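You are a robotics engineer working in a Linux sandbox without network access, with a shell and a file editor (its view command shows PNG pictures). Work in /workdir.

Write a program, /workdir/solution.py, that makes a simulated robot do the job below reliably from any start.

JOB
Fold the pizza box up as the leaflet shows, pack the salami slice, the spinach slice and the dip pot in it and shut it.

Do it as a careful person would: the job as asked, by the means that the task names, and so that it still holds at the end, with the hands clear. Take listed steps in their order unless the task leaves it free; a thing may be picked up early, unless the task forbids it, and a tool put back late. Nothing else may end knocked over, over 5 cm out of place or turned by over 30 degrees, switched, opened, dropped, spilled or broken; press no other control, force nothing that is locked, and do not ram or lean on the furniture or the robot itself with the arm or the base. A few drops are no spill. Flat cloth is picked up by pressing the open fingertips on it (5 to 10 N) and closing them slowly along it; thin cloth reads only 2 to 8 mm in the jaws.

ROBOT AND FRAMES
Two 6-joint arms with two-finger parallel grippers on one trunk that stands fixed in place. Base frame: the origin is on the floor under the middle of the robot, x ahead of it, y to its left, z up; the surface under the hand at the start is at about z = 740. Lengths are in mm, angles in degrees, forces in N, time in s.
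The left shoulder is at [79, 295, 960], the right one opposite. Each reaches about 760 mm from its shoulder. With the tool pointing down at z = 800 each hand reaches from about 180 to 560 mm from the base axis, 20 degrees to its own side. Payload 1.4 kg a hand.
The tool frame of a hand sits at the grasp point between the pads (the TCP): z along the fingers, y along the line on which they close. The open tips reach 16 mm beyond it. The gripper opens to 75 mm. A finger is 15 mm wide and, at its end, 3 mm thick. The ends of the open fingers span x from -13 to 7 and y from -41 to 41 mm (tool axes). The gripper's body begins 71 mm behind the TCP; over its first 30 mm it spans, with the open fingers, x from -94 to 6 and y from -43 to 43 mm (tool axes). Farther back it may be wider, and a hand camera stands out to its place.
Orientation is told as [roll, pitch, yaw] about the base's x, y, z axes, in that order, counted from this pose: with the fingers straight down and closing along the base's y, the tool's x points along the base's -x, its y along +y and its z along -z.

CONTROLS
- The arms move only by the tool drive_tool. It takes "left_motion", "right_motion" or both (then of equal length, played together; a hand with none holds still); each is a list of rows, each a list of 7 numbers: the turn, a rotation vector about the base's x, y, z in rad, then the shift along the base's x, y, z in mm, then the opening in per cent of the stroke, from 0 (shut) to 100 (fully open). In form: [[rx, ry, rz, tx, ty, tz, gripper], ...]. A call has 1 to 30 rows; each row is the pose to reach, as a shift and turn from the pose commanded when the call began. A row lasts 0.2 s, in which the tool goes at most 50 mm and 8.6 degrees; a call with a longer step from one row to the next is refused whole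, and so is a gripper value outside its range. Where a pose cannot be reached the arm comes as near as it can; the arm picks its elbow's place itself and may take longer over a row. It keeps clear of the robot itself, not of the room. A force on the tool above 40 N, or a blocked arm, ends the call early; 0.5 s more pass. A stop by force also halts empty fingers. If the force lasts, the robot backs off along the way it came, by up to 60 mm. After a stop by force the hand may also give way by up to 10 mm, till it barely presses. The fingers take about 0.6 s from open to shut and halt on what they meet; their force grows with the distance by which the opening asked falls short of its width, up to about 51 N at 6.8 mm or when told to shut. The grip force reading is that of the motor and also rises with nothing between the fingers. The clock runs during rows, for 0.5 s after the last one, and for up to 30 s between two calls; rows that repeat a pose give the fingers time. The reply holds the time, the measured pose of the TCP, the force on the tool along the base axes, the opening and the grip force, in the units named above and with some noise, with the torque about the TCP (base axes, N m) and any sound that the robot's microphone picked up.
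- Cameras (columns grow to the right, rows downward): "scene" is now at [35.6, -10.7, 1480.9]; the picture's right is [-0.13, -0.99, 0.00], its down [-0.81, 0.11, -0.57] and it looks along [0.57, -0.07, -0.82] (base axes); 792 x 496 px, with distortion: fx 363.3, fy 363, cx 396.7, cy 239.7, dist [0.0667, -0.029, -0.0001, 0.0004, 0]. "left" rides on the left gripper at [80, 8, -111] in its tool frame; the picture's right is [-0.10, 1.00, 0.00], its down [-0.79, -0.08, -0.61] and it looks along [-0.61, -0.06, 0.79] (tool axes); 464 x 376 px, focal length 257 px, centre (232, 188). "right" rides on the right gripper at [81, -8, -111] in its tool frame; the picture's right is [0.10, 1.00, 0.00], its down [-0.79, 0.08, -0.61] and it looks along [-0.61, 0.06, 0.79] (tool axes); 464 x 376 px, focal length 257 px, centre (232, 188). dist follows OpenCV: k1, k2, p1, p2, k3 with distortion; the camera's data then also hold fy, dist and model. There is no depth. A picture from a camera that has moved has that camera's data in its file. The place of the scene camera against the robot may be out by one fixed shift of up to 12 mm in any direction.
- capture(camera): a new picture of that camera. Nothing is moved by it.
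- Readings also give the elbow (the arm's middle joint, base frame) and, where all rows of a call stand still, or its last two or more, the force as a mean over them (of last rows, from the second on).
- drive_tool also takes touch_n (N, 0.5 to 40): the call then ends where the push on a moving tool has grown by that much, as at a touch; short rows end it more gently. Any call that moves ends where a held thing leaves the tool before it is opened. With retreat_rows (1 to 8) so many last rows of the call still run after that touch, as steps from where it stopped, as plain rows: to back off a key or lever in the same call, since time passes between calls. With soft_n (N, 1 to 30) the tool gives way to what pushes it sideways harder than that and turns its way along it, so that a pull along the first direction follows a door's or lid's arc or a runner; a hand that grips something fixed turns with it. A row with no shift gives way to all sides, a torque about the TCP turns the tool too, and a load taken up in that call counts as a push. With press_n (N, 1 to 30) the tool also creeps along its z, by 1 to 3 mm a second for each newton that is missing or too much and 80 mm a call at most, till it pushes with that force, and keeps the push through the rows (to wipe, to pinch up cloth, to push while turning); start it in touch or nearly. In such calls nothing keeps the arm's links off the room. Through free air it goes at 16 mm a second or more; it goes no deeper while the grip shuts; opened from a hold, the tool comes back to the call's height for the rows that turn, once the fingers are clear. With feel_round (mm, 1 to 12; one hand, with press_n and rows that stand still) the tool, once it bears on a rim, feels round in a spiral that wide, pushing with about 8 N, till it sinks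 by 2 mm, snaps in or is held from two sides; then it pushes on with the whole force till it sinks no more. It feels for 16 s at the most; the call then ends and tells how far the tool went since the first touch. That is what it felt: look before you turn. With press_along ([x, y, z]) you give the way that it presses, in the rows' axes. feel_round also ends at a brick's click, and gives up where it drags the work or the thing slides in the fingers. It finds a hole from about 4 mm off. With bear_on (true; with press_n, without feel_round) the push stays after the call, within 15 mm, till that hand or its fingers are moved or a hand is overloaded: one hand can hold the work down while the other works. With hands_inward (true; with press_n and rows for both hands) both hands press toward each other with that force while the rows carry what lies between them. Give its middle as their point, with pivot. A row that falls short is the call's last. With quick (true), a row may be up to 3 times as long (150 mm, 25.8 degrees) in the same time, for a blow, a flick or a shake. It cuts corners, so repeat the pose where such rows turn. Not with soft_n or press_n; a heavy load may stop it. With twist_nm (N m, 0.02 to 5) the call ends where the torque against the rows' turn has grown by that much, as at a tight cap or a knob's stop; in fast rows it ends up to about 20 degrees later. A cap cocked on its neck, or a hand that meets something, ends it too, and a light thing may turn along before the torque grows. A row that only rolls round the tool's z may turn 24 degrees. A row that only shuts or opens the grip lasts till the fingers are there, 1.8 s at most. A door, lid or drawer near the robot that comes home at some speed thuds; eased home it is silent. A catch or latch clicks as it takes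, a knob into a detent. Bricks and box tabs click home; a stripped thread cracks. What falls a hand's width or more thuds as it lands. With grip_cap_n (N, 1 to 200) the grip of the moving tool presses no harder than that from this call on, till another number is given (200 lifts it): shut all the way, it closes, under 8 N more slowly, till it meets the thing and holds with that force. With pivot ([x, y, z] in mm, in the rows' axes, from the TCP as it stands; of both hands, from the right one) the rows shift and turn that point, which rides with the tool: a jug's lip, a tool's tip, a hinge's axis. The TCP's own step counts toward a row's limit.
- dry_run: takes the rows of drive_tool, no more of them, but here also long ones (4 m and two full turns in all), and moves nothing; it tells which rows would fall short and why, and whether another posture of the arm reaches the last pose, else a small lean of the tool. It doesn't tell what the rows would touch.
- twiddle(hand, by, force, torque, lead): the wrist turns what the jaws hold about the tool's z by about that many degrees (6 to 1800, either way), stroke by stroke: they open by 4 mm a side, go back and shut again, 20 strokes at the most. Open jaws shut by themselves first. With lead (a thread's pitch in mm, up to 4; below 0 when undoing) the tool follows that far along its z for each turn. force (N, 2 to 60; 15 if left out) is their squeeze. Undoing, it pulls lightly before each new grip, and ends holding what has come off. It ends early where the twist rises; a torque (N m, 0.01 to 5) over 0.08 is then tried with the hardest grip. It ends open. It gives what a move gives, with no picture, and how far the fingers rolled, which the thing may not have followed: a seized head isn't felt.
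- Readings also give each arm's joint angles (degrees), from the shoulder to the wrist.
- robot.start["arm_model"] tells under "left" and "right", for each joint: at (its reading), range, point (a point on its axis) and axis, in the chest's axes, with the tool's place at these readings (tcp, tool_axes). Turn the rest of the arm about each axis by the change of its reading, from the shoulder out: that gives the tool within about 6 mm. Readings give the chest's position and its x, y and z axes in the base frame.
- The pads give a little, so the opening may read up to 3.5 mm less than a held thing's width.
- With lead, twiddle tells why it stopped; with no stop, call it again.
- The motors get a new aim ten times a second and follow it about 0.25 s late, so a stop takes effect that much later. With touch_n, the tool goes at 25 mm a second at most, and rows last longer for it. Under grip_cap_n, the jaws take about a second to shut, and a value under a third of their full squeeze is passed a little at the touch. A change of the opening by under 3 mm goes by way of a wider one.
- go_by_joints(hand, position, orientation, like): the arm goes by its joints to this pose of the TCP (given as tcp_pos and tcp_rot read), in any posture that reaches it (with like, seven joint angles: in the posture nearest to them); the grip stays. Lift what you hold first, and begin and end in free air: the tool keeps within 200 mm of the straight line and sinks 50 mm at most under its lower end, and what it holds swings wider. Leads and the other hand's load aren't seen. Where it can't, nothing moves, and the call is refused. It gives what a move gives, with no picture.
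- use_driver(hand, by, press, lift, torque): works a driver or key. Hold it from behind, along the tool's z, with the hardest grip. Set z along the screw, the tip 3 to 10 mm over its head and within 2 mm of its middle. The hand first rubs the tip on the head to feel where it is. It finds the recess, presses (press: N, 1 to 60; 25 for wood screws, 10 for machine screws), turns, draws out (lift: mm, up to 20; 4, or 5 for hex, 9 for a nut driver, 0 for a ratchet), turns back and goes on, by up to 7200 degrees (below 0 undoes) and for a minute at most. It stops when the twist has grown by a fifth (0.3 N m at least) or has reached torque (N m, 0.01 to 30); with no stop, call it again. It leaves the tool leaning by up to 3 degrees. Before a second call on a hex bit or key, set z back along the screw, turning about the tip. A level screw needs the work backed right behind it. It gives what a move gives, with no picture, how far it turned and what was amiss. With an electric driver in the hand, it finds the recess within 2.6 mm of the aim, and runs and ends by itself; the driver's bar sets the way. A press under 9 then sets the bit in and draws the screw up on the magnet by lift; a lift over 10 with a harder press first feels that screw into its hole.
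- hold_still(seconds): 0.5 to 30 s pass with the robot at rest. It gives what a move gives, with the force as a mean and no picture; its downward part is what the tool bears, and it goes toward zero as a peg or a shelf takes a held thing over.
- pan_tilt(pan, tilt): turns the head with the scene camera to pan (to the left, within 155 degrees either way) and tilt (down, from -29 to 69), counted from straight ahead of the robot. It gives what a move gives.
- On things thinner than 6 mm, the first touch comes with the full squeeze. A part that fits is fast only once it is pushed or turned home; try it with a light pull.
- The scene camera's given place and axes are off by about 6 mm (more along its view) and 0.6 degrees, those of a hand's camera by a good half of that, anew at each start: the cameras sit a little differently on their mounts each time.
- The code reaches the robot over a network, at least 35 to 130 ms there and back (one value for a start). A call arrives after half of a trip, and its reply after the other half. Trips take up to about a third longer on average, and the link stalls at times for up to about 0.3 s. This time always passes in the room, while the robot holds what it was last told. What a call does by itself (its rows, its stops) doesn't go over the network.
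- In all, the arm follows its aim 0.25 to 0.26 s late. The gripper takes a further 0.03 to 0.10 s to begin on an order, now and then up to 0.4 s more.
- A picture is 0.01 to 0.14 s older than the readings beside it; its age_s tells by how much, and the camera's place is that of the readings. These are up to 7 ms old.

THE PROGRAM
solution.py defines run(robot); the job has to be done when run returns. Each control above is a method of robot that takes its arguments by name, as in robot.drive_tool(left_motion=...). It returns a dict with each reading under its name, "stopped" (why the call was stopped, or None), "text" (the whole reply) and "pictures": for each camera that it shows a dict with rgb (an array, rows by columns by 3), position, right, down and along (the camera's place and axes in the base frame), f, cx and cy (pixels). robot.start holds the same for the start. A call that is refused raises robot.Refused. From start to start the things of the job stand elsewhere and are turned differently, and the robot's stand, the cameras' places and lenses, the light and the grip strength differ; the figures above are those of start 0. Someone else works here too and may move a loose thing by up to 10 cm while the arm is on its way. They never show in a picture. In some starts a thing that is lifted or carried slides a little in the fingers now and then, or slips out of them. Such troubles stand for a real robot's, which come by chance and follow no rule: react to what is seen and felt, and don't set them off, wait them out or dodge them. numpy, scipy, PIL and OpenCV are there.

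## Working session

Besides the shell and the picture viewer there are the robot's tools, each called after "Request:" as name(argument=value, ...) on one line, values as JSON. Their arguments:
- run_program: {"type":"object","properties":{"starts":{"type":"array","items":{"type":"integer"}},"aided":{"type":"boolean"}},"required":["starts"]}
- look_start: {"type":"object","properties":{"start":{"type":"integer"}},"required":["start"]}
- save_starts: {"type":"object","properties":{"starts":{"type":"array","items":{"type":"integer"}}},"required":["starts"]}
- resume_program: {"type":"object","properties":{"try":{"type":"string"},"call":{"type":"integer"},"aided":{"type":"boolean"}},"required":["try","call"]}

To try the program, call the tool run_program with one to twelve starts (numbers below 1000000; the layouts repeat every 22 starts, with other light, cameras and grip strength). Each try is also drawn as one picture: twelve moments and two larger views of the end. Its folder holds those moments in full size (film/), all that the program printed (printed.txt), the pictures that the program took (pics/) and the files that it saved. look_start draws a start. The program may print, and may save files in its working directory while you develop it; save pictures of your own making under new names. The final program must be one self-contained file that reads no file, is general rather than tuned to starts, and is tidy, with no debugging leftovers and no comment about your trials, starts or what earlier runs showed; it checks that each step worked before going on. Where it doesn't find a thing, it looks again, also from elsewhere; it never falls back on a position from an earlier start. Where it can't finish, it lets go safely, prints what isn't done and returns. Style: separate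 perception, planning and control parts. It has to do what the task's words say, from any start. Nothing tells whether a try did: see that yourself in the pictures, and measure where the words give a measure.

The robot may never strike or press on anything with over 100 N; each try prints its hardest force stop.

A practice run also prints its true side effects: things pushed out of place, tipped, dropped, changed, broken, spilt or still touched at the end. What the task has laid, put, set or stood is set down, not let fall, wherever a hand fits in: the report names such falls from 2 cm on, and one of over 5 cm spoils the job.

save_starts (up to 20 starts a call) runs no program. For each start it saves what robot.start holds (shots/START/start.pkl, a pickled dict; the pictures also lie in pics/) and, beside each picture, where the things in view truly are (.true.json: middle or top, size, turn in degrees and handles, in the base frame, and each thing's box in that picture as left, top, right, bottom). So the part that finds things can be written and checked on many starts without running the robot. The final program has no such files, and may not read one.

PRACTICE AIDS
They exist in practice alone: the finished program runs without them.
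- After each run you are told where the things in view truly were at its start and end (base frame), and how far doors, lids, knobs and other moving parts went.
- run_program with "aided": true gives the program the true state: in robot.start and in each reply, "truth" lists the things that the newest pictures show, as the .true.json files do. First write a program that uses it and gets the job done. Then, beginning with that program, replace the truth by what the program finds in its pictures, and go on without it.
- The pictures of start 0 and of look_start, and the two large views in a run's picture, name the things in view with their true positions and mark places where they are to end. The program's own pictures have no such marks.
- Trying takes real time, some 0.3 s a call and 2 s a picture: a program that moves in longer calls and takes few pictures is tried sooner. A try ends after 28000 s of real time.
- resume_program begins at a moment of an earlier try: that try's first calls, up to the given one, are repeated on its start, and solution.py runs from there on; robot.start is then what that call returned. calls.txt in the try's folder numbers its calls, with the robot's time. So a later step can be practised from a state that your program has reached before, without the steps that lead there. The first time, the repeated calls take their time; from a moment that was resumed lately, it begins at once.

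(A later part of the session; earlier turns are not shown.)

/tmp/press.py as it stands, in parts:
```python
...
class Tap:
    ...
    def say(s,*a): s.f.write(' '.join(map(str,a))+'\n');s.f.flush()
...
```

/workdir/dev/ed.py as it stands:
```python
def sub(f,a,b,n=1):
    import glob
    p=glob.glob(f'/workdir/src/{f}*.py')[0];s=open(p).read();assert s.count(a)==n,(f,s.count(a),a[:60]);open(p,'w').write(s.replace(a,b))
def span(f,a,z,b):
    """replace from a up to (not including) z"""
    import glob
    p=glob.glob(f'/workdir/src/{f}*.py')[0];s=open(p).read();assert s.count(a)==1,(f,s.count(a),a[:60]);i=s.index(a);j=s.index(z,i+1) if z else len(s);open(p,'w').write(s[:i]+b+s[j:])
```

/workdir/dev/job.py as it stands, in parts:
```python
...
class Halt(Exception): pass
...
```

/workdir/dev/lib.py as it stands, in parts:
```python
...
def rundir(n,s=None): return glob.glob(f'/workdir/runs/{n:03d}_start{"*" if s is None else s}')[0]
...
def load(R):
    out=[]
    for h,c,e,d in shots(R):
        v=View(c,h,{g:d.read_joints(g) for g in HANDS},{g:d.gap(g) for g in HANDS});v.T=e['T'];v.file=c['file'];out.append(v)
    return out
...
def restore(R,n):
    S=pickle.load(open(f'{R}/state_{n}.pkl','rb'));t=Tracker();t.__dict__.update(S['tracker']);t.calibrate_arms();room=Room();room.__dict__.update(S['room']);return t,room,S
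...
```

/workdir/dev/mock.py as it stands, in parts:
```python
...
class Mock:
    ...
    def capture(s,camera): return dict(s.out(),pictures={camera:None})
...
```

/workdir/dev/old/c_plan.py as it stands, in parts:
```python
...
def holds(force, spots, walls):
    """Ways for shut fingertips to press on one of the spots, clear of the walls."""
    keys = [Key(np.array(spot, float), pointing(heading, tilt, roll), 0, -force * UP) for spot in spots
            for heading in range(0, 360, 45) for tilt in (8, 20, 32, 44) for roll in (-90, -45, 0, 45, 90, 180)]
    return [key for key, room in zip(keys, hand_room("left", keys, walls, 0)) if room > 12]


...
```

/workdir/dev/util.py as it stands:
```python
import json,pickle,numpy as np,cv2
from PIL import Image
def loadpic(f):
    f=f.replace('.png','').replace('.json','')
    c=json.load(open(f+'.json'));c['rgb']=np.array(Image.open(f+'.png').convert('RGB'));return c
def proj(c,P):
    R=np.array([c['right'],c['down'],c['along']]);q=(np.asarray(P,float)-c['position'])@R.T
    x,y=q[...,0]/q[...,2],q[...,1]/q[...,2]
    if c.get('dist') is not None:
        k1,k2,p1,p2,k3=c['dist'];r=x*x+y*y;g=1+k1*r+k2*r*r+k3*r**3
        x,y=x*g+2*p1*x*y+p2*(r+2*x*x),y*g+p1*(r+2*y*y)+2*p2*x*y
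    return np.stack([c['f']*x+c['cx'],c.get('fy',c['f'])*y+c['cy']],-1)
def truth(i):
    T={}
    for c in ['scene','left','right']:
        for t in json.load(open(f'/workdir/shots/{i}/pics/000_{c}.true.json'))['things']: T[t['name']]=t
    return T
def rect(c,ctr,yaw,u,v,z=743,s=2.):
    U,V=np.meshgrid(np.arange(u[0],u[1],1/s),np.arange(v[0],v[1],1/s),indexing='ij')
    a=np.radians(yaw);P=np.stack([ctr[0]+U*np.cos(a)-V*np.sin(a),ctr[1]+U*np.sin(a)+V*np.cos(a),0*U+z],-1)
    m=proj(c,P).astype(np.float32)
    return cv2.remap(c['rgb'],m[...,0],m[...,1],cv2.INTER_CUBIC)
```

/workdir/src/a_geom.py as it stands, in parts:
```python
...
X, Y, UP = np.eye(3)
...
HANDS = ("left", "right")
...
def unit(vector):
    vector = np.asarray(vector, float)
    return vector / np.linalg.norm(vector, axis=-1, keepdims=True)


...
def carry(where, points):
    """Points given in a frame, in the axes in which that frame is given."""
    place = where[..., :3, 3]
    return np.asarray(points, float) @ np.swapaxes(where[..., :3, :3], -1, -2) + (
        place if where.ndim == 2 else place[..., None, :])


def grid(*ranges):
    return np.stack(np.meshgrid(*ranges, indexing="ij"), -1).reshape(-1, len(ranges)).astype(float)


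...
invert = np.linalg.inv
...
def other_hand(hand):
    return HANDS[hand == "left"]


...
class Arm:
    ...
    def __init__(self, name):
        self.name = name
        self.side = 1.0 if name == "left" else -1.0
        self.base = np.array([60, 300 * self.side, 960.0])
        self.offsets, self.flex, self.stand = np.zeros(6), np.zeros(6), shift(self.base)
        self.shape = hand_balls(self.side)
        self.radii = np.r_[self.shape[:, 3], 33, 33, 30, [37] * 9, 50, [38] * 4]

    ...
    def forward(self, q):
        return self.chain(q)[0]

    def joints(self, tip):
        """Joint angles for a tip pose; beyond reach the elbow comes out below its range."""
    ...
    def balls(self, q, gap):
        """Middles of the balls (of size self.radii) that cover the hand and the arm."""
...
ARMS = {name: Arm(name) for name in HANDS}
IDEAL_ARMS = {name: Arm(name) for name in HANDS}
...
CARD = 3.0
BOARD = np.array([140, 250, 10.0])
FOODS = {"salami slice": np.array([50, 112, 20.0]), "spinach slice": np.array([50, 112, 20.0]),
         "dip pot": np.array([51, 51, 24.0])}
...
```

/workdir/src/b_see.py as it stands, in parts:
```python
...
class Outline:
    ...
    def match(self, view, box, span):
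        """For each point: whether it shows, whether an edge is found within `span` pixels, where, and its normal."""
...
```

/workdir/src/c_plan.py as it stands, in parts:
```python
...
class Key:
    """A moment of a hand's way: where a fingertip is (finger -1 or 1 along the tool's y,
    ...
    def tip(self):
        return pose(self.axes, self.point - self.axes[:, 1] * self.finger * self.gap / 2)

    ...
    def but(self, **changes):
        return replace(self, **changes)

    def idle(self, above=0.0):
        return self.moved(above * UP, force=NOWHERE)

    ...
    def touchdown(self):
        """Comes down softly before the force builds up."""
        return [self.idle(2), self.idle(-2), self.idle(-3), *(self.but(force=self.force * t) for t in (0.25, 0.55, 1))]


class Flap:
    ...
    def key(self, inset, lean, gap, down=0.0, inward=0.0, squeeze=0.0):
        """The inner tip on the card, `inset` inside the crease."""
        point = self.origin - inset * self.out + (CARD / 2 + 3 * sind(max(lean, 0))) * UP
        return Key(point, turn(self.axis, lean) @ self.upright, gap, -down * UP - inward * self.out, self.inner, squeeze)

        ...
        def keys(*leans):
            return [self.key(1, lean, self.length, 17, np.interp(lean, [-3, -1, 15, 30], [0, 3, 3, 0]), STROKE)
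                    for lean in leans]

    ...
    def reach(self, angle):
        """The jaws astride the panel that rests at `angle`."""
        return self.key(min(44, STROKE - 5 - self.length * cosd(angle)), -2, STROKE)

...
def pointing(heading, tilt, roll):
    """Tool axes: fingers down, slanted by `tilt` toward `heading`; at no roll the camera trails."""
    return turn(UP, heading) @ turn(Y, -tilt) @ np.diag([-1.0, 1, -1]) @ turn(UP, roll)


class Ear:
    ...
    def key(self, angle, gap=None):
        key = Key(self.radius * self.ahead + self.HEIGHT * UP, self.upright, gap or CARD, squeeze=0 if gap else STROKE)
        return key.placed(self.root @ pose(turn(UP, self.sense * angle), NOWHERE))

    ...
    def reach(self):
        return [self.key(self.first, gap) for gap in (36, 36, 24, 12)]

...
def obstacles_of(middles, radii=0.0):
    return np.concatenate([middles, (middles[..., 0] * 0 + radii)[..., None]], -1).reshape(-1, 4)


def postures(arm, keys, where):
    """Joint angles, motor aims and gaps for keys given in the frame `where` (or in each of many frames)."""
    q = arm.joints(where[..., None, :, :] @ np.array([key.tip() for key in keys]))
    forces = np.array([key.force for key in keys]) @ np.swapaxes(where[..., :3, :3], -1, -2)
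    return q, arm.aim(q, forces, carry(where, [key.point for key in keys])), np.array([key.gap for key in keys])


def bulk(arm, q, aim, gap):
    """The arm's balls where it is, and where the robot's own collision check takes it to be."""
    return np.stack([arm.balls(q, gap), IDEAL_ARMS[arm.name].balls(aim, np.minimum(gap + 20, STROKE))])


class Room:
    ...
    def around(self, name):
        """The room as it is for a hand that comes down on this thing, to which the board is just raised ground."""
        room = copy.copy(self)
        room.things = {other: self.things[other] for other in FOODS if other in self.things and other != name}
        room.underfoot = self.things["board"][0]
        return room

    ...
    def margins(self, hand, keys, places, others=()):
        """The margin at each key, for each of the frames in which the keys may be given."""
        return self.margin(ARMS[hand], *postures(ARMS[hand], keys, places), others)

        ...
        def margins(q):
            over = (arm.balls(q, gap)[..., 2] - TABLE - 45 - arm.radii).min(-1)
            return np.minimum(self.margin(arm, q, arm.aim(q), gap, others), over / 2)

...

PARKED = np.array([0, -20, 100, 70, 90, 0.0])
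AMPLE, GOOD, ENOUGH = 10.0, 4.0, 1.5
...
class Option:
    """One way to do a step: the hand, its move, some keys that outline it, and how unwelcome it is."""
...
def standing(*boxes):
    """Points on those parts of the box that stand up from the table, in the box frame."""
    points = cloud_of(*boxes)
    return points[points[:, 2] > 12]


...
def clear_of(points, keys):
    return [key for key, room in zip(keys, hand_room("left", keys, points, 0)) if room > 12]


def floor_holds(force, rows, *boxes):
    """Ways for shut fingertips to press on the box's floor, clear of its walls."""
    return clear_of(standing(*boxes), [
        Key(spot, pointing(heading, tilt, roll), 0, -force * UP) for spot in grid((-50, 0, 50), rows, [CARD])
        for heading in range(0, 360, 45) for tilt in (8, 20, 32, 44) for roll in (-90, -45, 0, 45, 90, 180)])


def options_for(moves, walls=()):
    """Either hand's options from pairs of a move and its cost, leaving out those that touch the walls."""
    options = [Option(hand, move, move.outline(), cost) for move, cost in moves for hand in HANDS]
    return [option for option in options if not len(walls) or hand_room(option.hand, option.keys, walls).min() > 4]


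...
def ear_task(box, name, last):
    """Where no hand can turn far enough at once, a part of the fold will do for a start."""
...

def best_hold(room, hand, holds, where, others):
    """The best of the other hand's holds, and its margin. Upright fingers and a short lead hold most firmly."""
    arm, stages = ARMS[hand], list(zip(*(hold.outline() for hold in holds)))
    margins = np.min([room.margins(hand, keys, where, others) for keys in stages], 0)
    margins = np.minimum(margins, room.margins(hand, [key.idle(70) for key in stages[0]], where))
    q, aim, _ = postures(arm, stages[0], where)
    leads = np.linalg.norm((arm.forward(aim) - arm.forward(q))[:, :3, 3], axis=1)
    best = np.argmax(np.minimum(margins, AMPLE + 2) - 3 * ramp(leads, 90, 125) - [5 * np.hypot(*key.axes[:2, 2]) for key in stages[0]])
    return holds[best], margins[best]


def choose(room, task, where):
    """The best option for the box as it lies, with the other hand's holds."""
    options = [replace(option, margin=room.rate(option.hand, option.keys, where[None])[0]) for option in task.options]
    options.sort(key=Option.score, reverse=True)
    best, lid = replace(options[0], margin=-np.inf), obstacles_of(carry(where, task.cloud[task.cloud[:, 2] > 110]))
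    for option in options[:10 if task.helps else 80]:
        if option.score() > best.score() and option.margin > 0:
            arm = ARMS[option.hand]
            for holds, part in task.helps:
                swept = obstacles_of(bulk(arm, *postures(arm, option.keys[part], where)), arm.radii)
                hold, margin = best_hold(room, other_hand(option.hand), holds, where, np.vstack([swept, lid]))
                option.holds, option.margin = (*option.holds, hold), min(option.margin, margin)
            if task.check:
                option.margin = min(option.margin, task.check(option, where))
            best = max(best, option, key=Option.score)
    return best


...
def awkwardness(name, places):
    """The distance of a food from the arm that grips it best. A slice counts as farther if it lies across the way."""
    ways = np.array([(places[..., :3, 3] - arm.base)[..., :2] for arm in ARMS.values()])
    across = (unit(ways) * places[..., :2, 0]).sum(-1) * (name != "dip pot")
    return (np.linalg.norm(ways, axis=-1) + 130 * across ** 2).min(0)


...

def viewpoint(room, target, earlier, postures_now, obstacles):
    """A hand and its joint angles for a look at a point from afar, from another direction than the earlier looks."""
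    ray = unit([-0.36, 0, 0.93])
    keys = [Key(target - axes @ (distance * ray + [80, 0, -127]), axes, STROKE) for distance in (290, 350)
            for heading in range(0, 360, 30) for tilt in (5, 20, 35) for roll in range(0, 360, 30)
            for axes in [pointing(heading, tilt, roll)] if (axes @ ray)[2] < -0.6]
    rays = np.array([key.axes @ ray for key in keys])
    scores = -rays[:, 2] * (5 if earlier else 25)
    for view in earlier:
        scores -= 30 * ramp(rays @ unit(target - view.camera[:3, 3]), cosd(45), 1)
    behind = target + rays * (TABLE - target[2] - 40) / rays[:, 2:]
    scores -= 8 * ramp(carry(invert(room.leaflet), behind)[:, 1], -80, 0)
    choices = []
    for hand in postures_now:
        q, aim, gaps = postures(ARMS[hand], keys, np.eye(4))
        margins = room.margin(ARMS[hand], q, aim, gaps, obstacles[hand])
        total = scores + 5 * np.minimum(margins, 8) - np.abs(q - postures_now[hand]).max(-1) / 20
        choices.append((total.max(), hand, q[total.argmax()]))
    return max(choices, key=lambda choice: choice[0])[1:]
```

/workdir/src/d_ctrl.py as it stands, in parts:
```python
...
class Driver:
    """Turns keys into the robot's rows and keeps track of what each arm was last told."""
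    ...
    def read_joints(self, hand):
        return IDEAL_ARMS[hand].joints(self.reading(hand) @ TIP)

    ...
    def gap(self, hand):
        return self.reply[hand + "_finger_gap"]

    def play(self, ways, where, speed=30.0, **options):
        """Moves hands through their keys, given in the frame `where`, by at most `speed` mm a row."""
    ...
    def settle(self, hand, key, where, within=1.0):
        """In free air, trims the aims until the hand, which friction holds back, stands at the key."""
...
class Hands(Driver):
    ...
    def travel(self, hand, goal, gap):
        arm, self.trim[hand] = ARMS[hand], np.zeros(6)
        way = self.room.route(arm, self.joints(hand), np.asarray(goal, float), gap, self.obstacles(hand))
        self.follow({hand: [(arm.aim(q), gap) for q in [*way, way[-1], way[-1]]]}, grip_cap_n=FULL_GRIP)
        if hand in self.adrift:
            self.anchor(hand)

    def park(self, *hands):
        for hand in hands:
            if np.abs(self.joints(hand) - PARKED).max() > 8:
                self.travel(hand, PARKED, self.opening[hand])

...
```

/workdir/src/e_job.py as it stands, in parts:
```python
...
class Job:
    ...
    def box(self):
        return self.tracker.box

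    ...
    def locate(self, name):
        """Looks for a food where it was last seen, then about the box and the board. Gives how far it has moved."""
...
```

```bash
cd /workdir/dev; ./lf 91 53 425 470; echo; ./lf 91 48 320 400; cat body.py
```

```text
M 427 l172/180~0 l185/213~2 l172/180~0 l184/214~1 err -1,1,-0.2 lbe 88(87)
== 427 fold the right back ear clock 1147
A left 6.1 cost 0.3 0s
R 430 r87/97~0 err -1,1,-0.1
431 r g0/44 F-1,0,0 @6,-47,12 pb=511,119,51 stopped in row 17 (right hand): the arm was blocked (hand on something outside); the commanded pose is now the measured one
PRINT Trying to fold the right back ear: a move ended early: stopped in row 17 (right hand): the arm was blocked (hand on something outside); the commanded pose is now th
432 r g0/44 F4,0,0 @-67,-44,61 pb=510,118,51 iw=101
M 440 l177/182~0 r148/155~1 l178/182~0 r149/155~1 err 1,1,-0.3 rbe -4(-4)
== 440 fold the right back ear clock 1187
A left 6.3 cost 0.3 0s
R 442 r68/71~2 err -0,-1,-0.4
443 r g0/39 F-1,0,0 @7,-44,12 pb=511,118,51 stopped in row 17 (right hand): the arm was blocked (hand on something outside); the commanded pose is now the measured one
PRINT Trying to fold the right back ear: a move ended early: stopped in row 17 (right hand): the arm was blocked (hand on something outside); the commanded pose is now th
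444 r g0/39 F4,-1,-2 @-65,-44,60 pb=509,117,51
M 452 l174/179~0 r150/154~0 l174/179~0 r150/154~0 err 1,1,-0.5 rbe -4(-4)
== 452 fold the right back ear clock 1223
A left 6.5 cost 0.7 0s
R 454 r73/86~2 err -0,-1,-0.6
R 457 l154/166~0 err -1,-1,-0.5
458 l g36/0 F0,1,0 @98,130,59 r g0/42 F-1,0,0 @6,-45,11 pb=510,118,51 stopped in row 2 (right hand): the arm was blocked (hand on something outside); the commanded pose i
PRINT Trying to fold the right back ear: a move ended early: stopped in row 2 (right hand): the arm was blocked (hand on something outside); the commanded pose is now the
459 l g74/0 F0,0,0 @104,130,143 r g0/41 F-2,0,0 @7,-45,11 stopped in row 14 (right hand): the arm was blocked (hand on something outside); the commanded pose is now the m
460 r g0/41 F4,-2,-1 @-64,-43,59 pb=509,117,50
M 467 l125/145~0 l167/175~2 l125/145~0 l166/174~2 err -1,1,0.5 rbe -5(-4)
== 467 fold the right back ear clock 1260
A left 6.1 cost 0.7 0s
R 470 r57/66~0 err -1,1,0.6

M 322 l180/211~0 r195/233~1 l204/210~2 r212/234~2 err -3,1,0.9 rfe 83(83)
== 322 roll the front wall clock 865
A right 7.9 cost 3.0 8s
R 325 l52/87~0 err -3,1,0.7
R 328 r77/86~0 err -2,1,0.9
331 r g0/41 F1,0,0 @2,-214,9 rfe=82
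334 l g0/41 F0,2,19 @48,66,4 r g0/41 F-4,-3,1 @0,-79,95 rs=80 rfe=89 fw=86 wt=8 iw=29 ls=83 lfe=89
335 l g0/41 F1,0,18 @49,68,4 r g23/52 F-1,-1,18 @-2,-86,43 rs=83 rfe=90 fw=90 wt=16 iw=114 lfe=90
336 l g0/41 F0,1,17 @49,67,5 r g12/26 F2,-1,11 @-5,-90,33 rs=87 wt=43 iw=124 ls=87
337 l g0/40 F0,1,1 @44,67,7 r g13/16 F1,1,0 @-7,-91,8 pb=261,160,37 rs=88 fw=91 wt=49 iw=125 ls=88 stopped in row 16 (right hand): the held thing left the tool; the comma
338 l g0/41 F0,-1,0 @44,69,21 pb=260,160,37 fw=90 wt=57 iw=121 stopped in row 5 (right hand): the held thing left the tool; the commanded pose is now the measured one
339 l g0/41 F2,-2,-1 @43,67,72 wt=58 iw=120
340 l g0/41 F1,-2,1 @74,-97,131 wt=59 left hand out of reach, approached as far as the arm can: row 20 (row 20: the arm would meet the other arm; short by 26.0 mm and 4.0
PRINT Trying to roll the front wall: a move ended early: out of reach.
342 r g75/0 F5,0,-2 @-32,-89,90 pb=259,156,37 rs=81 rfe=82 fw=52 wt=32 iw=71 ls=84 lfe=85
M 350 r74/183~2 l84/135~0 r74/123~2 l81/139~7 r112/157~0 l83/138~7 err 4,-21,-0.2 fw 80(52) wt 82(32) iw 71(71) rs 88(81) rfe 90(82)
== 350 roll the front wall clock 948
A left 5.5 cost 1.1 8s
R 353 r54/132~0 err 4,-21,-0.2 fw 80(52) wt 82(32) rs 88(81) rfe 90(82)
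R 356 l99/134~0 err 4,-22,0.0 fw 80(52) wt 82(32) rs 88(81) rfe 90(82)
359 l g75/0 F0,-5,-1 @36,-61,55 r g0/41 F0,3,15 @-44,-10,2 rfe=94 fw=91 wt=30 iw=68 lfe=92
360 l g24/34 F0,2,22 @35,-84,34 r g0/41 F1,1,16 @-44,-9,2 pb=259,157,37 rs=84 rfe=89 fw=89 wt=27 iw=110 lfe=90
361 l g11/19 F0,-1,2 @34,-91,3 r g0/40 F1,1,16 @-46,-7,2 pb=260,157,37 rs=88 rfe=90 fw=90 wt=56 iw=121 ls=88
362 r g0/41 F2,1,0 @-49,-9,54 wt=57 iw=120 right hand out of reach, approached as far as the arm can: row 8 (row 8: the arm would meet the other arm; short by 16.0 mm and
PRINT Trying to roll the front wall: a move ended early: out of reach.
363 l g75/0 F-1,1,-2 @35,-92,90 pb=264,153,37 rs=81 rfe=82 fw=52 wt=33 iw=71 ls=84 lfe=85
364 r g0/41 F-2,-2,-2 @-56,-2,94 right hand out of reach, approached as far as the arm can: row 8 (row 8: the arm would meet the other arm; short by 6.0 mm and 0.0 degree
365 r g0/41 F4,3,0 @-83,-34,131 right hand out of reach, approached as far as the arm can: row 3 (row 3: the arm would meet the other arm; short by 18.0 mm and 2.0 degree
TROUBLE a move ended early: out of reach
367 r g0/41 F-4,-3,-3 @-87,-34,153 right hand out of reach, approached as far as the arm can: row 7 (row 7: the arm would meet the other arm; short by 6.0 mm and 0.0 degr
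== 367 roll the front wall clock 1014
A left 5.5 cost 1.1 6s
368 l g75/0 F-1,1,-2 @44,-115,338 left hand out of reach, approached as far as the arm can: row 7 (row 7: the arm would meet the other arm; short by 29.0 mm and 4.0 degre
PRINT Trying to roll the front wall: a move ended early: out of reach.
369 r g0/41 F-2,-2,-2 @-86,-33,153 right hand out of reach, approached as far as the arm can: row 1 (row 1: the arm would meet the other arm; short by 24.0 mm and 6.0 deg
TROUBLE a move ended early: out of reach
== 369 roll the front wall clock 1026
A left 5.5 cost 1.1 6s
R 375 r36/102~8 err 2,-16,0.0 fw 80(52) wt 82(33) rs 88(81) rfe 90(82)
PRINT Trying to roll the front wall: the box is not where it was.
M 382 l121/148~0 r82/201~26 l163/188~0 r86/204~26 l162/189~0 r83/203~27 l161/211~4 r135/198~38 l176/215~0 r129/198~9 l178/216~0 r130/199~7 err -2,-4,0.4 fw 58(52) wt 51(3
== 382 roll the front wall clock 1064
ST 13.8 330,100,40.0
SL left [96.2819672 40.        31.1164277] 9 330,100,40.0
R 385 l80/118~1 err -3,-2,0.5 wt 52(33) iw 47(71) rfe 90(82)
388 l g2/53 F-1,0,0 @93,39,30 pb=263,153,37
389 l g24/0 F0,-1,-3 @93,38,97 pb=327,107,39
M 393 l202/225~1 l109/163~2 err -2,-3,0.8 wt 52(33) iw 47(71) rfe 90(82)
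A right 13.8 cost 4.0 37s
R 395 l47/60~0 err -2,-3,0.8 wt 52(33) iw 47(71) rfe 90(82)
R 398 r96/112~0 err -2,-1,0.7 wt 52(33) iw 47(71) rfe 90(82)
from lib import *
import re
for R in sorted(glob.glob('/workdir/runs/08[89]_start*')+glob.glob('/workdir/runs/09*_start*')):
    L=pickle.load(open(R+'/log.pkl','rb'));last=None
    for line in open(R+'/log.txt'):
        m=re.match(r'(\d+) .*?(left|right) hand out of reach.*?\((.*)',line)
        if m:
            n,h=int(m[1]),m[2];e=[x for x in L if x['n']==n][0];d=Driver.__new__(Driver);d.reply=e['o']
            A=IDEAL_ARMS[h];q=d.read_joints(h);B=A.balls(q,d.gap(h))
            if last is not None and np.abs(q-last).max()<2: continue
            last=q
            d1=box_distance(B,*BEAM)-A.radii;d2=box_distance(B,A.base-[10,10,70],A.base+10)-45-A.radii
            i,j=d1.argmin(),d2[:-4].argmin()
            print(R[-11:],n,h,q.round(),'beam',i,d1[i].round(1),B[i].round(),'base',j,d2[j].round(1),m[3][8:70])
```

```bash
cd /workdir/dev; cat tap.py; cat job.py
```

```text
# ---------------- dev only ----------------
import pickle
class Tap:
    def __init__(s,r):
        s.r=r;s.start=r.start;s.Refused=r.Refused;s.n=0;s.T={};s.log=[];s.f=open('log.txt','w');s.prev={};s.o={};s.aided='truth' in r.start;s.note(r.start,'start',{})
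        global TAP;TAP=s
    def say(s,*a): s.f.write(' '.join(map(str,a))+'\n');s.f.flush()
    def box(s):
        t=s.T['pizza box'];return on_table(*t['centre'][:2],t['yaw'])
    def angle(s,n): return s.T.get(n,{'now':15})['now']
    def note(s,o,name,k):
        for t in o.get('truth') or []: s.T[t['name'].replace('pizza box ','')]=t
        if 'left_tcp_pos' in o: s.o=o
        s.log.append(dict(n=s.n,o={k:v for k,v in s.o.items() if k not in('pictures','truth')},T=dict(s.T)))
        out=[s.n]
        for h in HANDS:
            if h+'_motion' in k:
                out+=[h[0],'g%.0f/%.0f'%(o[h+'_finger_gap'],o[h+'_gripper_force'])]
                if 'pizza box' in s.T:
                    B=invert(s.box());d=Driver.__new__(Driver);d.reply=o
                    out+=['F%d,%d,%d'%tuple((B[:3,:3]@o[h+'_wrist_force']).round()),'@%d,%d,%d'%tuple((B@d.tip(h))[:3,3].round())]
        for n,t in s.T.items():
            v='%.0f'%t['now'] if 'now' in t else '%d,%d,%d'%(*t['centre'][:2],t['yaw'])+('/%d'%t['tilt'] if t.get('tilt') else '') if n=='pizza box' else None
            if v in('-0','1','-1'): v='0'
            if v and s.prev.get(n,'0')!=v: out.append(''.join(w[0] for w in n.split())+'='+v)
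            s.prev[n]=v
        ex=[l for l in o.get('text','').split('\n') if l and not l.startswith(('left_','right_','clock','chest','head','left joints','right joints','stops so far'))]
        if name in('drive_tool','hold_still'): out+=ex
        if len(out)>1: s.say(*out)
    def __getattr__(s,name):
        def call(**k):
            o=getattr(s.r,name)(**k);s.n+=1;s.note(o,name,k);return o
        return call
def run(robot):
    t=Tap(robot)
    try: main(t)
    except Trouble as e: t.say('TROUBLE',e)
    finally: pickle.dump(t.log,open('log.pkl','wb'))
import base64,zlib,time,traceback,builtins
def xyw(W): return '%.0f,%.0f,%.1f'%(*W[:2,3],yaw_of(W)) if W is not None else None
def short(n): return ''.join(w[0] for w in n.split())
def hook(owner,name,after=None,before=None):
    f=owner[name] if isinstance(owner,dict) else getattr(owner,name)
    def g(*a,**k):
        t0=time.process_time()
        if before: before(*a)
        r=f(*a,**k)
        if after: after(r,time.process_time()-t0,*a)
        return r
    owner.__setitem__(name,g) if isinstance(owner,dict) else setattr(owner,name,g)
class Halt(Exception): pass
def main(t):
    G=globals();G['print']=lambda *a:(t.say('PRINT',*a),builtins.print(*a) if not str(a[0]).startswith('Trying') else 0)
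    job=Job(t);h=job.hands;G['JOB']=job
    if STATE:
        S=pickle.loads(zlib.decompress(base64.b64decode(STATE)));t.n=S['n'];t.T={**S['T'],**t.T}
        job.tracker.__dict__.update(S['tracker']);job.tracker.calibrate_arms();job.room.__dict__.update(S['room']);job.packed=S['packed']
        if 'table_edge' in S['room'] and job.room.corner is None: job.room.furnish(on_table(628,-425,-45),job.room.leaflet,job.room.things['board'][0])
        job.steps=job.steps[len(job.steps)-S['left']:];h.told,h.opening,h.trim=S['drv'];h.reply=t.o=S['o'];job.survey=lambda:0
    def save():
        pickle.dump(dict(n=t.n,T=t.T,tracker=job.tracker.__dict__,room=job.room.__dict__,packed=job.packed,left=len(job.steps),drv=(h.told,h.opening,h.trim),
                         o={k:v for k,v in h.reply.items() if k not in('pictures','truth')}),open('state_%d.pkl'%t.n,'wb'))
    persist=job.persist
    def per(n,attempt):
        def att():
            save();title=job.steps[0].title if job.steps else 'pack%d'%len(job.packed);t.say('==',t.n,title,'clock %.0f'%h.reply['clock'])
            if STOP and STOP in title or t.n>MAXN: raise Halt()
            try: return attempt()
            except Trouble as e: t.say('TROUBLE',e);raise
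        return persist(n,att)
    job.persist=per
    Q=[]
    def state(tag,names=()):
        o=[tag,t.n,*Q];Q.clear();b=job.box
        if t.aided and 'pizza box' in t.T: o+=['err',xyw(invert(t.box())@b.where)]+['%s %.0f(%.0f)'%(short(n),b.angles[n],t.T[n]['now']) for n in PANELS if n in t.T and (n in names or abs(b.angles[n]-t.T[n]['now'])>6)]
        else: o+=[xyw(b.where)]+['%s %.0f'%(short(n),b.angles[n]) for n in names]
        t.say(*o)
    hook(G,'fit_outline',lambda r,dt,v,*a:Q.append('%s%d/%d~%d'%(v.hand[0],r[3],r[2],r[0]@r[0])))
    hook(h,'measure',lambda r,dt,*a:state('M',a));hook(Tracker,'refine',lambda r,dt,*a:state('R'))
    def fix(r,dt,*a):
        state('S');T=t.T;o=['FIX',*map(xyw,r)]
        if 'leaflet' in T and r[1] is not None: o+=['err',xyw(invert(on_table(*T['leaflet']['centre'][:2],T['leaflet']['yaw'])@shift([0,-96,0]))@r[1])]
        b=T.get('dark wooden board')
        if b and r[2] is not None: o+=[xyw(invert(on_table(*b['centre'][:2],b['yaw']))@r[2])]
        t.say(*o)
    hook(G,'find_fixtures',fix)
    def food(r,dt,V,n,*a):
        T=t.T.get(n);t.say('F',t.n,n[:3],len(V),xyw(r),*(['err',xyw(invert(on_table(*T['centre'][:2],T['yaw']-90))@r)] if T and r is not None else []))
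    hook(G,'find_food',food)
    hook(job,'arrange',lambda r,dt,*a:r and t.say('A',r.hand,'%.1f'%r.margin,'cost %.1f'%r.cost,'%.0fs'%dt))
    hook(G,'find_station',lambda r,dt,*a:t.say('ST %.1f'%r[0],xyw(r[1])))
    hook(G,'plan_slide',lambda r,dt,*a:t.say('SL',r[0],r[1].point,len(r[2]),xyw(r[2][-1]) if len(r[2]) else ''))
    REC=dict(views=[],calls=[])
    def newview(r,dt,v,p,hand,m,g): v.index=len(REC['views']);REC['views'].append(({k:x for k,x in p.items() if k!='rgb'},hand,m,g,dict(t.T)))
    hook(View,'__init__',newview)
    def rec(kind): return lambda tr,V,a:REC['calls'].append((kind,t.n,copy.deepcopy(tr.__dict__),[v.index for v in (V if kind=='follow' else [V])],a))
    hook(Tracker,'follow',before=rec('follow'));hook(Tracker,'refine',before=rec('refine'))
    hook(G,'find_food',before=lambda V,n,around,span,*a:REC['calls'].append(('food',t.n,copy.deepcopy(job.tracker.__dict__),[v.index for v in V],(n,around,span))))
    if 'extra' in G: extra(t,job)
    try: job.run()
    except Halt: pass
    except Exception: t.say(traceback.format_exc())
    save()
    pickle.dump(REC,open('rec.pkl','wb'))
```

```bash
cd /workdir/dev; cat > /tmp/t.py <<'EOF'
from lib import *
A=IDEAL_ARMS['left']
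for q in (PARKED,[0,-30,80,80,90,0],[0,-35,85,80,90,0],[0,-40,100,80,90,0],[0,-30,70,80,90,0]):
    B=A.balls(np.array(q,float),75);print(q,A.forward(q)[:3,3].round(),'low',(B[:,2]-A.radii)[:-4].min().round(),'x',(B[:,0]-A.radii).min().round(),(B[:,0]+A.radii).max().round(),'top',(B[:,2]+A.radii).max().round())
R=rundir(91,53);t,room,S=restore(R,427)
task=ear_task(t.box,'right back ear',148);o=choose(room,task,t.box.where);k=o.holds[0]
print(o.hand,o.margin,k.point,k.axes,np.degrees(np.arccos(-k.axes[2,2])))
q,aim,g=postures(ARMS['right'],[k],t.box.where);print(q,aim)
L=pickle.load(open(R+'/log.pkl','rb'))
for e in L:
    if e['n'] in (429,430,431,432):
        d=Driver.__new__(Driver);d.reply=e['o'];print(e['n'],d.read_joints('right'),e.keys())
EOF
./py /tmp/t.py
```

```text
[  0. -20. 100.  70.  90.   0.] [ 311.  300. 1066.] low 1067.0 x -60.0 356.0 top 1347.0
[0, -30, 80, 80, 90, 0] [ 265.  300. 1194.] low 1139.0 x -102.0 272.0 top 1435.0
[0, -35, 85, 80, 90, 0] [ 246.  300. 1181.] low 1126.0 x -121.0 253.0 top 1423.0
[0, -40, 100, 80, 90, 0] [ 224.  300. 1112.] low 1112.0 x -140.0 250.0 top 1374.0
[0, -30, 70, 80, 90, 0] [ 260.  300. 1249.] low 1139.0 x -102.0 259.0 top 1476.0
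left 6.05288751494767 [  0. -45.   3.] [[-0.72  0.    0.69]
 [ 0.    1.    0.  ]
 [-0.69  0.   -0.72]] 44.0
[[37.31 61.11 74.34  2.09 80.24 -9.33]] [[ 37.21  64.63  76.97   6.1   79.24 -10.17]]
429 [ 37.    52.08  72.07   7.8   78.37 -10.09] dict_keys(['n', 'o', 'T'])
430 [ 37.    52.08  72.07   7.8   78.37 -10.09] dict_keys(['n', 'o', 'T'])
431 [ 37.07  59.95  74.    -3.9   77.95 -10.36] dict_keys(['n', 'o', 'T'])
432 [ 35.12  41.    95.95  -3.63  76.76 -11.56] dict_keys(['n', 'o', 'T'])
```

```bash
cd /workdir/dev; cat > /tmp/t.py <<'EOF'
from lib import *
import re
for R in sorted(glob.glob('/workdir/runs/08[0-9]_start*')+glob.glob('/workdir/runs/09*_start*')):
    try: L=pickle.load(open(R+'/log.pkl','rb'))
    except: continue
    last=None
    for line in open(R+'/log.txt'):
        m=re.match(r'(\d+) .*?(left|right) hand out of reach.*?\((.*other arm.*)',line)
        if m:
            n,h=int(m[1]),m[2];e=[x for x in L if x['n']==n][0];d=Driver.__new__(Driver);d.reply=e['o']
            A=IDEAL_ARMS[h];q=d.read_joints(h);B=A.balls(q,d.gap(h));o=other_hand(h);qo=d.read_joints(o);C=IDEAL_ARMS[o].balls(qo,d.gap(o))
            if last is not None and np.abs(q-last).max()<2: continue
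            last=q
            D=cdist(B,C)-A.radii[:,None]-A.radii[None];i,j=np.unravel_index(D.argmin(),D.shape)
            print(R[-11:],n,h,q.round(),qo.round(),i,j,D.min().round(1))
EOF
./py /tmp/t.py
```

```text
089_start50 1365 right [49. 15. 80. 51. 99. 45.] [ 29.  40.  97.  39.  83. -37.] 1 32 19.4
091_start45 282 right [ 64.  61.  46.  53.  78. -72.] [ -0. -20. 100.  70.  88.   1.] 30 0 10.0
091_start45 291 right [ 64.  60.  47.  49.  79. -73.] [ -0. -20.  99.  71.  88.   0.] 30 0 9.4
091_start45 319 right [ 63.  58.  50.  48.  79. -72.] [  0. -21. 100.  70.  88.   1.] 30 0 7.1
091_start45 327 right [ 64.  59.  48.  49.  80. -73.] [ -1. -20.  99.  71.  88.   0.] 30 0 7.6
091_start48 340 left [20. 40. 77. 71. 70. -7.] [56. 47. 89. 29. 97. 17.] 20 30 5.4
091_start48 362 right [ 71.  60.  54.  68.  99. -12.] [ 30.  39. 107.  37.  91.  65.] 32 38 -0.2
091_start48 364 right [ 72.  58.  49.  76.  99. -11.] [30. 30. 98. 55. 92. 65.] 32 38 0.2
091_start48 365 right [ 71.  48.  59.  79. 102.  -8.] [30. 30. 98. 55. 92. 65.] 32 38 -7.5
091_start48 367 right [ 71.  48.  54.  85. 102.  -7.] [30. 27. 82. 74. 92. 66.] 32 38 0.1
091_start48 368 left [30.  9. 70. 77. 92. 65.] [ 71.  49.  53.  85. 102.  -7.] 26 35 23.5
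091_start48 369 right [ 71.  49.  53.  85. 102.  -7.] [30.  9. 70. 77. 92. 65.] 35 26 23.7
```

```bash
cd /workdir/dev; cat fl.py; ./py fl.py; cat pm.py; cat gm.py
```

```text
from pm import *
for i in range(22):
    job,m=oracle(i);job.survey();r=job.room;o=[]
    for n in FOODS:
        W=r.things[n][0];a=min(ARMS.values(),key=lambda a:np.linalg.norm((W[:3,3]-a.base)[:2]));d=(W[:3,3]-a.base)[:2]
        o.append('%s %s%.0f/%.0f'%(n[:3],a.name[0],np.linalg.norm(d),np.degrees(np.arccos(abs(unit(d)@W[:2,1])))))
    print(i,'box',xyw(job.box.where).astype(int),'board',xyw(r.things['board'][0]).astype(int),'leaf',xyw(r.leaflet).astype(int),'corner',xyw(r.corner).astype(int),'%.0f'%r.depth,*o)
0 box [328 199  45] board [647 -31 -52] leaf [487 305 -44] corner [ 552 -358  -46] 618 sal r564/72 spi r652/80 dip l717/20
1 box [401 229  56] board [ 649  -69 -116] leaf [520 363 -46] corner [ 596 -390  -44] 690 sal r584/38 spi r641/38 dip r705/56
2 box [393 113  47] board [ 645 -143 -116] leaf [545 267 -39] corner [ 635 -422  -44] 645 sal r552/42 spi r613/43 dip r683/61
3 box [352 240  75] board [629  48  -9] leaf [475 395 -35] corner [ 600 -314  -44] 649 sal l615/9 spi l632/12 dip r627/23
4 box [282 148  56] board [ 567  -91 -116] leaf [413 320 -41] corner [ 565 -357  -44] 587 sal r615/50 spi r552/38 dip r494/44
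5 box [345 177  41] board [585 -63  30] leaf [452 460 -33] corner [ 636 -285  -44] 639 sal r598/17 spi r583/2 dip l566/70
6 box [380 190  80] board [621 -53 -25] leaf [455 397 -39] corner [ 631 -353  -44] 628 sal r550/36 spi r611/48 dip l662/13
7 box [326 204  47] board [ 571  -84 -118] leaf [481 383 -49] corner [ 556 -359  -46] 671 sal r512/35 spi r564/37 dip r627/56
8 box [391 165  40] board [610 -61 -49] leaf [445 403 -43] corner [ 554 -358  -46] 660 sal r686/72 spi r599/76 dip r517/60
9 box [342 168  25] board [ 589 -161 -113] leaf [532 320 -39] corner [ 623 -362  -46] 629 sal r628/61 spi r554/50 dip r484/57
10 box [363 156  55] board [569 -89 -52] leaf [442 376 -54] corner [ 597 -389  -44] 669 sal r468/69 spi r554/77 dip r638/67
11 box [355 139  27] board [615 -98 -51] leaf [503 323 -49] corner [ 564 -354  -44] 657 sal r675/70 spi r590/73 dip r510/56
12 box [349 164  65] board [644 -68 -44] leaf [458 367 -41] corner [ 623 -360  -46] 601 sal r714/67 spi r631/70 dip r553/53
13 box [392 114  71] board [658 -80 -14] leaf [539 360 -30] corner [ 632 -353  -44] 689 sal l690/16 spi r647/35 dip r609/15
14 box [397  80  58] board [677 -17  -6] leaf [550 392 -46] corner [ 629 -354  -44] 682 sal r652/19 spi r692/32 dip l672/25
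15 box [322 103  24] board [ 506 -269 -121] leaf [538 207 -86] corner [ 131 -441  -91] 613 sal r530/64 spi r454/53 dip r381/59
16 box [396  28  29] board [ 550 -278  -97] leaf [726  35 -92] corner [ 241 -439  -91] 682 sal r413/83 spi r501/79 dip r589/87
17 box [423 220  47] board [645 -28 -27] leaf [488 387 -41] corner [ 565 -355  -44] 686 sal l679/2 spi r652/54 dip r589/35
18 box [308  70  48] board [ 594 -214   35] leaf [420 310 -44] corner [ 635 -429  -44] 576 sal r594/37 spi r548/23 dip r510/28
19 box [356  25  39] board [ 619 -142  -17] leaf [495 320 -46] corner [ 628 -422  -44] 642 sal r643/36 spi r590/35 dip r554/14
20 box [429 125  64] board [ 649 -105  -28] leaf [565 268 -54] corner [ 632 -420  -44] 676 sal r694/45 spi r629/46 dip r576/26
21 box [349 197  59] board [ 610  -49 -126] leaf [505 420 -46] corner [ 623 -292  -46] 608 sal l571/90 spi r618/29 dip r672/48
"""planner mock with oracle perception: python3 pm.py START..."""
from lib import *
import traceback,lib
from k0 import Rt,rpy,Ro,margin as kmargin
class Mock:
    class Refused(Exception): pass
    def __init__(s,st): s.start=dict(st);s.o=dict(st);s.n=0;s.rows=0;s.notes=[]
    def out(s,text=''): s.n+=1;s.o=dict(s.o,text=text,stopped=None);return s.o
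    def drive_tool(s,**k):
        for h in HANDS:
            if h+'_motion' in k:
                p,R=np.array(s.o[h+'_tcp_pos']),Rt(s.o[h+'_tcp_rot']);s.o=dict(s.o);rows=np.array(k[h+'_motion']);s.rows+=len(rows)
                P=pose(Ro.from_rotvec(rows[:,:3]).as_matrix()@R,p+rows[:,3:6])@TIP;m=IDEAL_ARMS[h].slack(IDEAL_ARMS[h].joints(P)).min();r=rows[-1]
                if m<0: LINE.append('UNREACH%s%.1f%s'%(h[0],m,'/'.join(f.name for f in traceback.extract_stack()[-7:-3])))
                s.o[h+'_tcp_pos']=list(p+r[3:6]);s.o[h+'_tcp_rot']=list(rpy(Ro.from_rotvec(r[:3]).as_matrix()@R));was=s.o[h+'_finger_gap'];s.o[h+'_finger_gap']=r[6]*.75
                if was==50 and r[6]==0: s.o[h+'_finger_gap']=50
                elif len(rows)==1 and r[6]==0: s.o[h+'_finger_gap']=50 if k.get('grip_cap_n') else 3
        return s.out()
    def hold_still(s,**k): return s.out('click click')
def say(*a): print(*a,flush=True)
def oracle(i,seed=0):
    T=FIX[i][1];st=pickle.load(open(f'/workdir/shots/{i}/start.pkl','rb'));m=Mock(st);job=Job(m);W=lambda t,h=0,dy=0:on_table(*t['centre'][:2],t['yaw']+dy,h);dice=np.random.default_rng(seed)
    def survey():
        job.tracker.expect(Box(W(T['pizza box'])));job.room.furnish(*FIX[i][0])
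        for n in FOODS: job.room.things[n]=(W(T[n],10,-90),FOODS[n])
        job.hands.park(*HANDS)
    class V:
        def __init__(s,h): s.camera=job.hands.tip(h)@shift([80,0,-127])
        def hide(s,p): pass
    done=set()
    def follow(views,names):
        b=job.box
        if len(names)==1 and b.angles[names[0]]>50 and names[0] not in done and 'ear' not in names[0]: done.add(names[0]);b=b.folded({names[0]:36})
        if names==('back wall','lid') and b.angles['lid']<60: b=b.folded({'back wall':33,'lid':30})
        if 'lid flap' not in names or len(names)==1: b=replace(b,where=b.where@on_table(*dice.normal(0,[3,3,1.2]),-TABLE))
        job.tracker.expect(b);return True
    job.survey=survey;job.locate=lambda n:0;job.hands.snap=V;job.tracker.follow=follow;job.tracker.refine=lambda *v:True;job.tracker.prepare=lambda v:v
    route=job.room.route
    def rt(arm,a,b,gap,others):
        way=route(arm,a,b,gap,others);mm=job.room.margin(arm,way,arm.aim(way),gap,others)
        if mm.min()<-3: LINE.append('ROUTE%.0f(%.0f,%.0f)%s'%(mm.min(),mm[0],mm[-1],'/'.join(f.name for f in traceback.extract_stack()[-4:-2])))
        return way
    job.room.route=rt
    return job,m
FIX=pickle.load(open('/workdir/dev/fix2.pkl','rb'))
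lib.find_food=lambda v,n,around,*a:around
lib.print=lambda *a:LINE.append('"%s"'%a)
def watch(name,show):
    f=globals()[name]
    def g(*a,**k):
        t0=time.time();r=f(*a,**k);LINE.append(show(r,a));return r
    setattr(lib,name,g)
LINE=[]
watch('find_station',lambda r,a:'ST%.0f'%r[0]+('' if r[1] is None else '[%d,%d,%d]'%tuple(xyw(r[1]).round())))
watch('plan_slide',lambda r,a:'SL%s%d%s'%(r[0][0],len(r[2]),'p' if r[1].squeeze else ''))
watch('relay_task',lambda r,a:'RELAY%d'%len(r.options))
if __name__=='__main__':
  for i in map(int,sys.argv[1:]):
    job,m=oracle(i%22,i);f=job.fold;p=job.pack;t0=time.time()
    def fold(step): LINE.append('|'+''.join(w[0] for w in step.title.split()[2:])+':');f(step)
    def pack(n): LINE.append('|'+n[:3]+':');return p(n)
    job.fold,job.pack=fold,pack;ar=job.arrange
    def arrange(*a):
        r=ar(*a);LINE.append('%s%.0f'%(r.hand[0],r.margin) if r else 'NONE');return r
    job.arrange=arrange
    try: job.run()
    except Exception: traceback.print_exc()
    say(i,' '.join(LINE).replace('(0s)','').replace('(1s)',''),'calls',m.n,'rows',m.rows,'t',round(time.time()-t0));LINE.clear()
from lib import *
room=Room();room.things['board']=(on_table(600,-300,0),BOARD);room=room.around('x');room.height=lambda p:p[...,2]-750
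for name in('salami slice','dip pot'):
  G,C=grasps_of(name);tl=np.array([np.degrees(np.arccos(-g.axes[2,2])) for g in G]);K=[[g.idle(a).but(gap=STROKE) for g in G] for a in(0,60)]
  print(name)
  for d in range(500,741,20):
    o=[]
    for a in (range(-90,90,15) if 'sl' in name else [0]):
        W=on_table(60+d*cosd(20),-300+d*sind(20),20+a+90,10);m=np.min([room.margins('right',k,W) for k in K],0)
        o.append('%3.0f'%tl[m>4].min() if (m>4).any() else '  ~' if (m>1.5).any() else '  .')
    print(d,*o)
FIX=pickle.load(open('fix2.pkl','rb'))
for i in range(22):
    T=FIX[i][1];o=[]
    for n in FOODS:
        for h in HANDS:
            v=np.array(T[n]['centre'][:2])-ARMS[h].base[:2];o.append('%s%.0f'%(h[0],np.hypot(*v))+('/%+03.0f'%((T[n]['yaw']-atand(v[1],v[0])+90)%180-90) if 'sl' in n else ''))
        o.append('|')
    print('%2d'%i,*o)
```

```bash
cd /workdir/dev; ./lf 91 66 1185 1260 | head -70
```

```text
M 1191 l188/215~0 l237/274~8 l189/215~0 l237/273~5 l188/215~0 l237/273~5 err 2,-0,-0.6 bw 35(34) l 25(25) lf 26(51)
== 1191 pack0 clock 3046
M 1196 l155/160~0 r248/270~2 l115/123~0 r244/268~1 l115/123~0 r245/268~1 err 1,-2,-0.5 fw 90(90) wt 80(77) iw 100(102) lf 26(51)
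== 1196 pack0 clock 3071
F 1198 sal 1 592,-75,-144.2 err -1,2,-0.2
ST 2.4 390,40,150.0
A left 2.0 cost 22.8 16s
F 1201 sal 1 588,-75,-143.8 err 2,-0,0.2
R 1208 l52/59~0 err 1,-2,-0.3 lf 26(51)
F 1209 sal 1 None
1216 l g58/0 F1,1,-2 @40,28,93 pb=410,177,160
M 1220 l90/94~1 l248/336~2 err 1,-1,0.2 lf 26(51)
F 1222 sal 1 366,169,-21.0 err 0,-1,179.0
== 1222 pack1 clock 3151
F 1224 spi 1 664,-26,-151.0 err 2,1,-1.0
TROUBLE the spinach slice cannot be reached
== 1224 pack1 clock 3156
F 1226 spi 1 663,-19,29.4 err -1,-5,179.4
TROUBLE the spinach slice cannot be reached
== 1226 pack1 clock 3160
F 1228 spi 1 666,-23,-150.2 err -1,-0,-0.2
TROUBLE the spinach slice cannot be reached
== 1228 pack1 clock 3163
F 1230 spi 1 664,-26,-150.2 err 2,1,-0.2
TROUBLE the spinach slice cannot be reached
== 1230 pack1 clock 3167
F 1232 spi 1 664,-26,-151.0 err 2,1,-1.0
TROUBLE the spinach slice cannot be reached
== 1232 pack1 clock 3171
F 1234 spi 1 664,-26,-150.6 err 2,1,-0.6
TROUBLE the spinach slice cannot be reached
== 1234 pack1 clock 3174
F 1236 spi 1 664,-26,-150.6 err 2,1,-0.6
TROUBLE the spinach slice cannot be reached
== 1236 pack1 clock 3178
F 1238 spi 1 664,-26,-151.0 err 2,1,-1.0
TROUBLE the spinach slice cannot be reached
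== 1238 pack1 clock 3181
F 1240 spi 1 664,-26,-150.6 err 2,1,-0.6
TROUBLE the spinach slice cannot be reached
PRINT Not done: pack the spinach slice, and what comes after it (the spinach slice cannot be reached).
```

```bash
cd /workdir/dev; cat > /tmp/e.py <<'EOF'
from ed import *
sub('a','self.radii = np.r_[self.shape[:, 3], 33, 33, 30,','self.radii = np.r_[self.shape[:, 3], 33, 38, 30,')
sub('c','PARKED = np.array([0, -20, 100, 70, 90, 0.0])','PARKED = np.array([0, -28, 86, 76, 90, 0.0])')
span('c','    return clear_of(standing(*boxes), [\n        Key(spot, pointing(heading, tilt, roll), 0, -force','def options_for','''    slants = [(tilt, roll) for tilt in (8, 20, 32, 42) for roll in (-90, -45, 0, 45, 90, 180) if tilt < 40 or abs(roll) > 45]
    return clear_of(standing(*boxes), [
        Key(spot, pointing(heading, *slant), 0, -force * UP) for spot in grid((-50, 0, 50), rows, [CARD])
        for heading in range(0, 360, 45) for slant in slants])


''')
sub('c','''def best_hold(room, hand, holds, where, others):
    """The best of the other hand's holds, and its margin. Upright fingers and a short lead hold most firmly."""''','''def best_hold(room, hand, holds, where, others, at_last):
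    """The best of the other hand's holds, which it leaves with `at_last` about, and its margin.
    Upright fingers and a short lead hold most firmly."""''')
sub('c','[key.idle(70) for key in stages[0]], where))','[key.idle(70) for key in stages[0]], where, at_last))')
sub('c','''                swept = obstacles_of(bulk(arm, *postures(arm, option.keys[part], where)), arm.radii)
                hold, margin = best_hold(room, other_hand(option.hand), holds, where, np.vstack([swept, lid]))
''','''                balls = bulk(arm, *postures(arm, option.keys[part], where))
                swept, at_last = obstacles_of(balls, arm.radii), obstacles_of(balls[:, -1], arm.radii)
                hold, margin = best_hold(room, other_hand(option.hand), holds, where, np.vstack([swept, lid]), at_last)
''')
sub('c','def viewpoint(room,','''def drag_task(room, box, name):
    """Ways for a fingertip to draw a food that no hand can grip nearer over the board, a slice by one end."""
    (where, size), board, about_it, options = room.things[name], room.things["board"][0], room.around(name), []
    slants = [pointing(*angles) for angles in grid(range(-80, 81, 16), range(36, 77, 8), (-100, -75, 75, 100))]
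    for hand, spot in itertools.product(HANDS, carry(where, grid([0], np.array([-0.5, 0.5]) * (size[1] - size[0]), size[2:]))):
        end = carry(invert(board), spot + 60 * unit((ARMS[hand].base - spot) * [1, 1, 0]))
        pull = carry(board, np.clip(end, -BOARD / 2 + 26, [*BOARD[:2] / 2 - 26, np.inf])) - spot
        ways = [[Key(spot + share * pull, axes, 0, 2 * unit(pull) - 4 * UP) for axes in slants] for share in (0, 1)]
        best = np.argmax(np.min([about_it.margins(hand, keys, np.eye(4)) for keys in ways], 0))
        cost = np.linalg.norm(spot + pull - ARMS[hand].base) / 10 - np.linalg.norm(pull) / 5
        options.append(Option(hand, [keys[best] for keys in ways], [], cost))
    return options


def viewpoint(room,''')
EOF
./py /tmp/e.py; cat > dr.py <<'EOF'

def extra(t,job):
    h=job.hands
    job.steps=[]
    def done():
        for name in sorted(FOODS,key=lambda n:awkwardness(n,job.room.things[n][0]))[0:]:
            O=drag_task(job.room,job.box,name);room=job.room.around(name)
            for o in O: o.margin=room.margins(o.hand,o.move+[o.move[0].idle(40)],np.eye(4)).min()
            t.say([(o.hand,round(o.margin,1),round(o.cost,1)) for o in O])
            o=max(O,key=Option.score);a,b=o.move;hand=o.hand
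            t.say('DRAG',name,hand,a.point.round(),(b.point-a.point).round(),'tilt',np.degrees(np.arccos(-a.axes[2,2])).round())
            def tr(): return [(n[:4],np.round(t.T[n]['centre']).tolist(),t.T[n]['yaw'],t.T[n].get('tilt')) for n in (name,'dark wooden board')]
            h.park(other_hand(hand));h.travel(hand,ARMS[hand].joints(a.idle(40).tip()),0)
            h.play({hand:[a.idle(12)]},np.eye(4));h.settle(hand,a.idle(12),np.eye(4),2);t.say(tr())
            h.play({hand:a.but(force=-4*UP).touchdown()},np.eye(4),10);t.capture(camera='scene');t.say(tr())
            h.play({hand:[a,b,b,b.idle(),b.idle(40)]},np.eye(4),8);t.capture(camera='scene');t.say(tr())
            job.locate(name)
        raise Halt()
    job.check_front=done
EOF
./mk x=dr.py
```

```text
Traceback (most recent call last):
  File "/workdir/dev/./mk", line 5, in <module>
    s=''.join(open(f).read() for f in sorted(glob.glob(W+'src/*.py'))+[W+'dev/tap.py',W+'dev/job.py']+([W+'dev/'+a['x']+'.py'] if 'x' in a else []))
  File "/workdir/dev/./mk", line 5, in <genexpr>
    s=''.join(open(f).read() for f in sorted(glob.glob(W+'src/*.py'))+[W+'dev/tap.py',W+'dev/job.py']+([W+'dev/'+a['x']+'.py'] if 'x' in a else []))
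              ~~~~^^^
FileNotFoundError: [Errno 2] No such file or directory: '/workdir/dev/dr.py.py'
```

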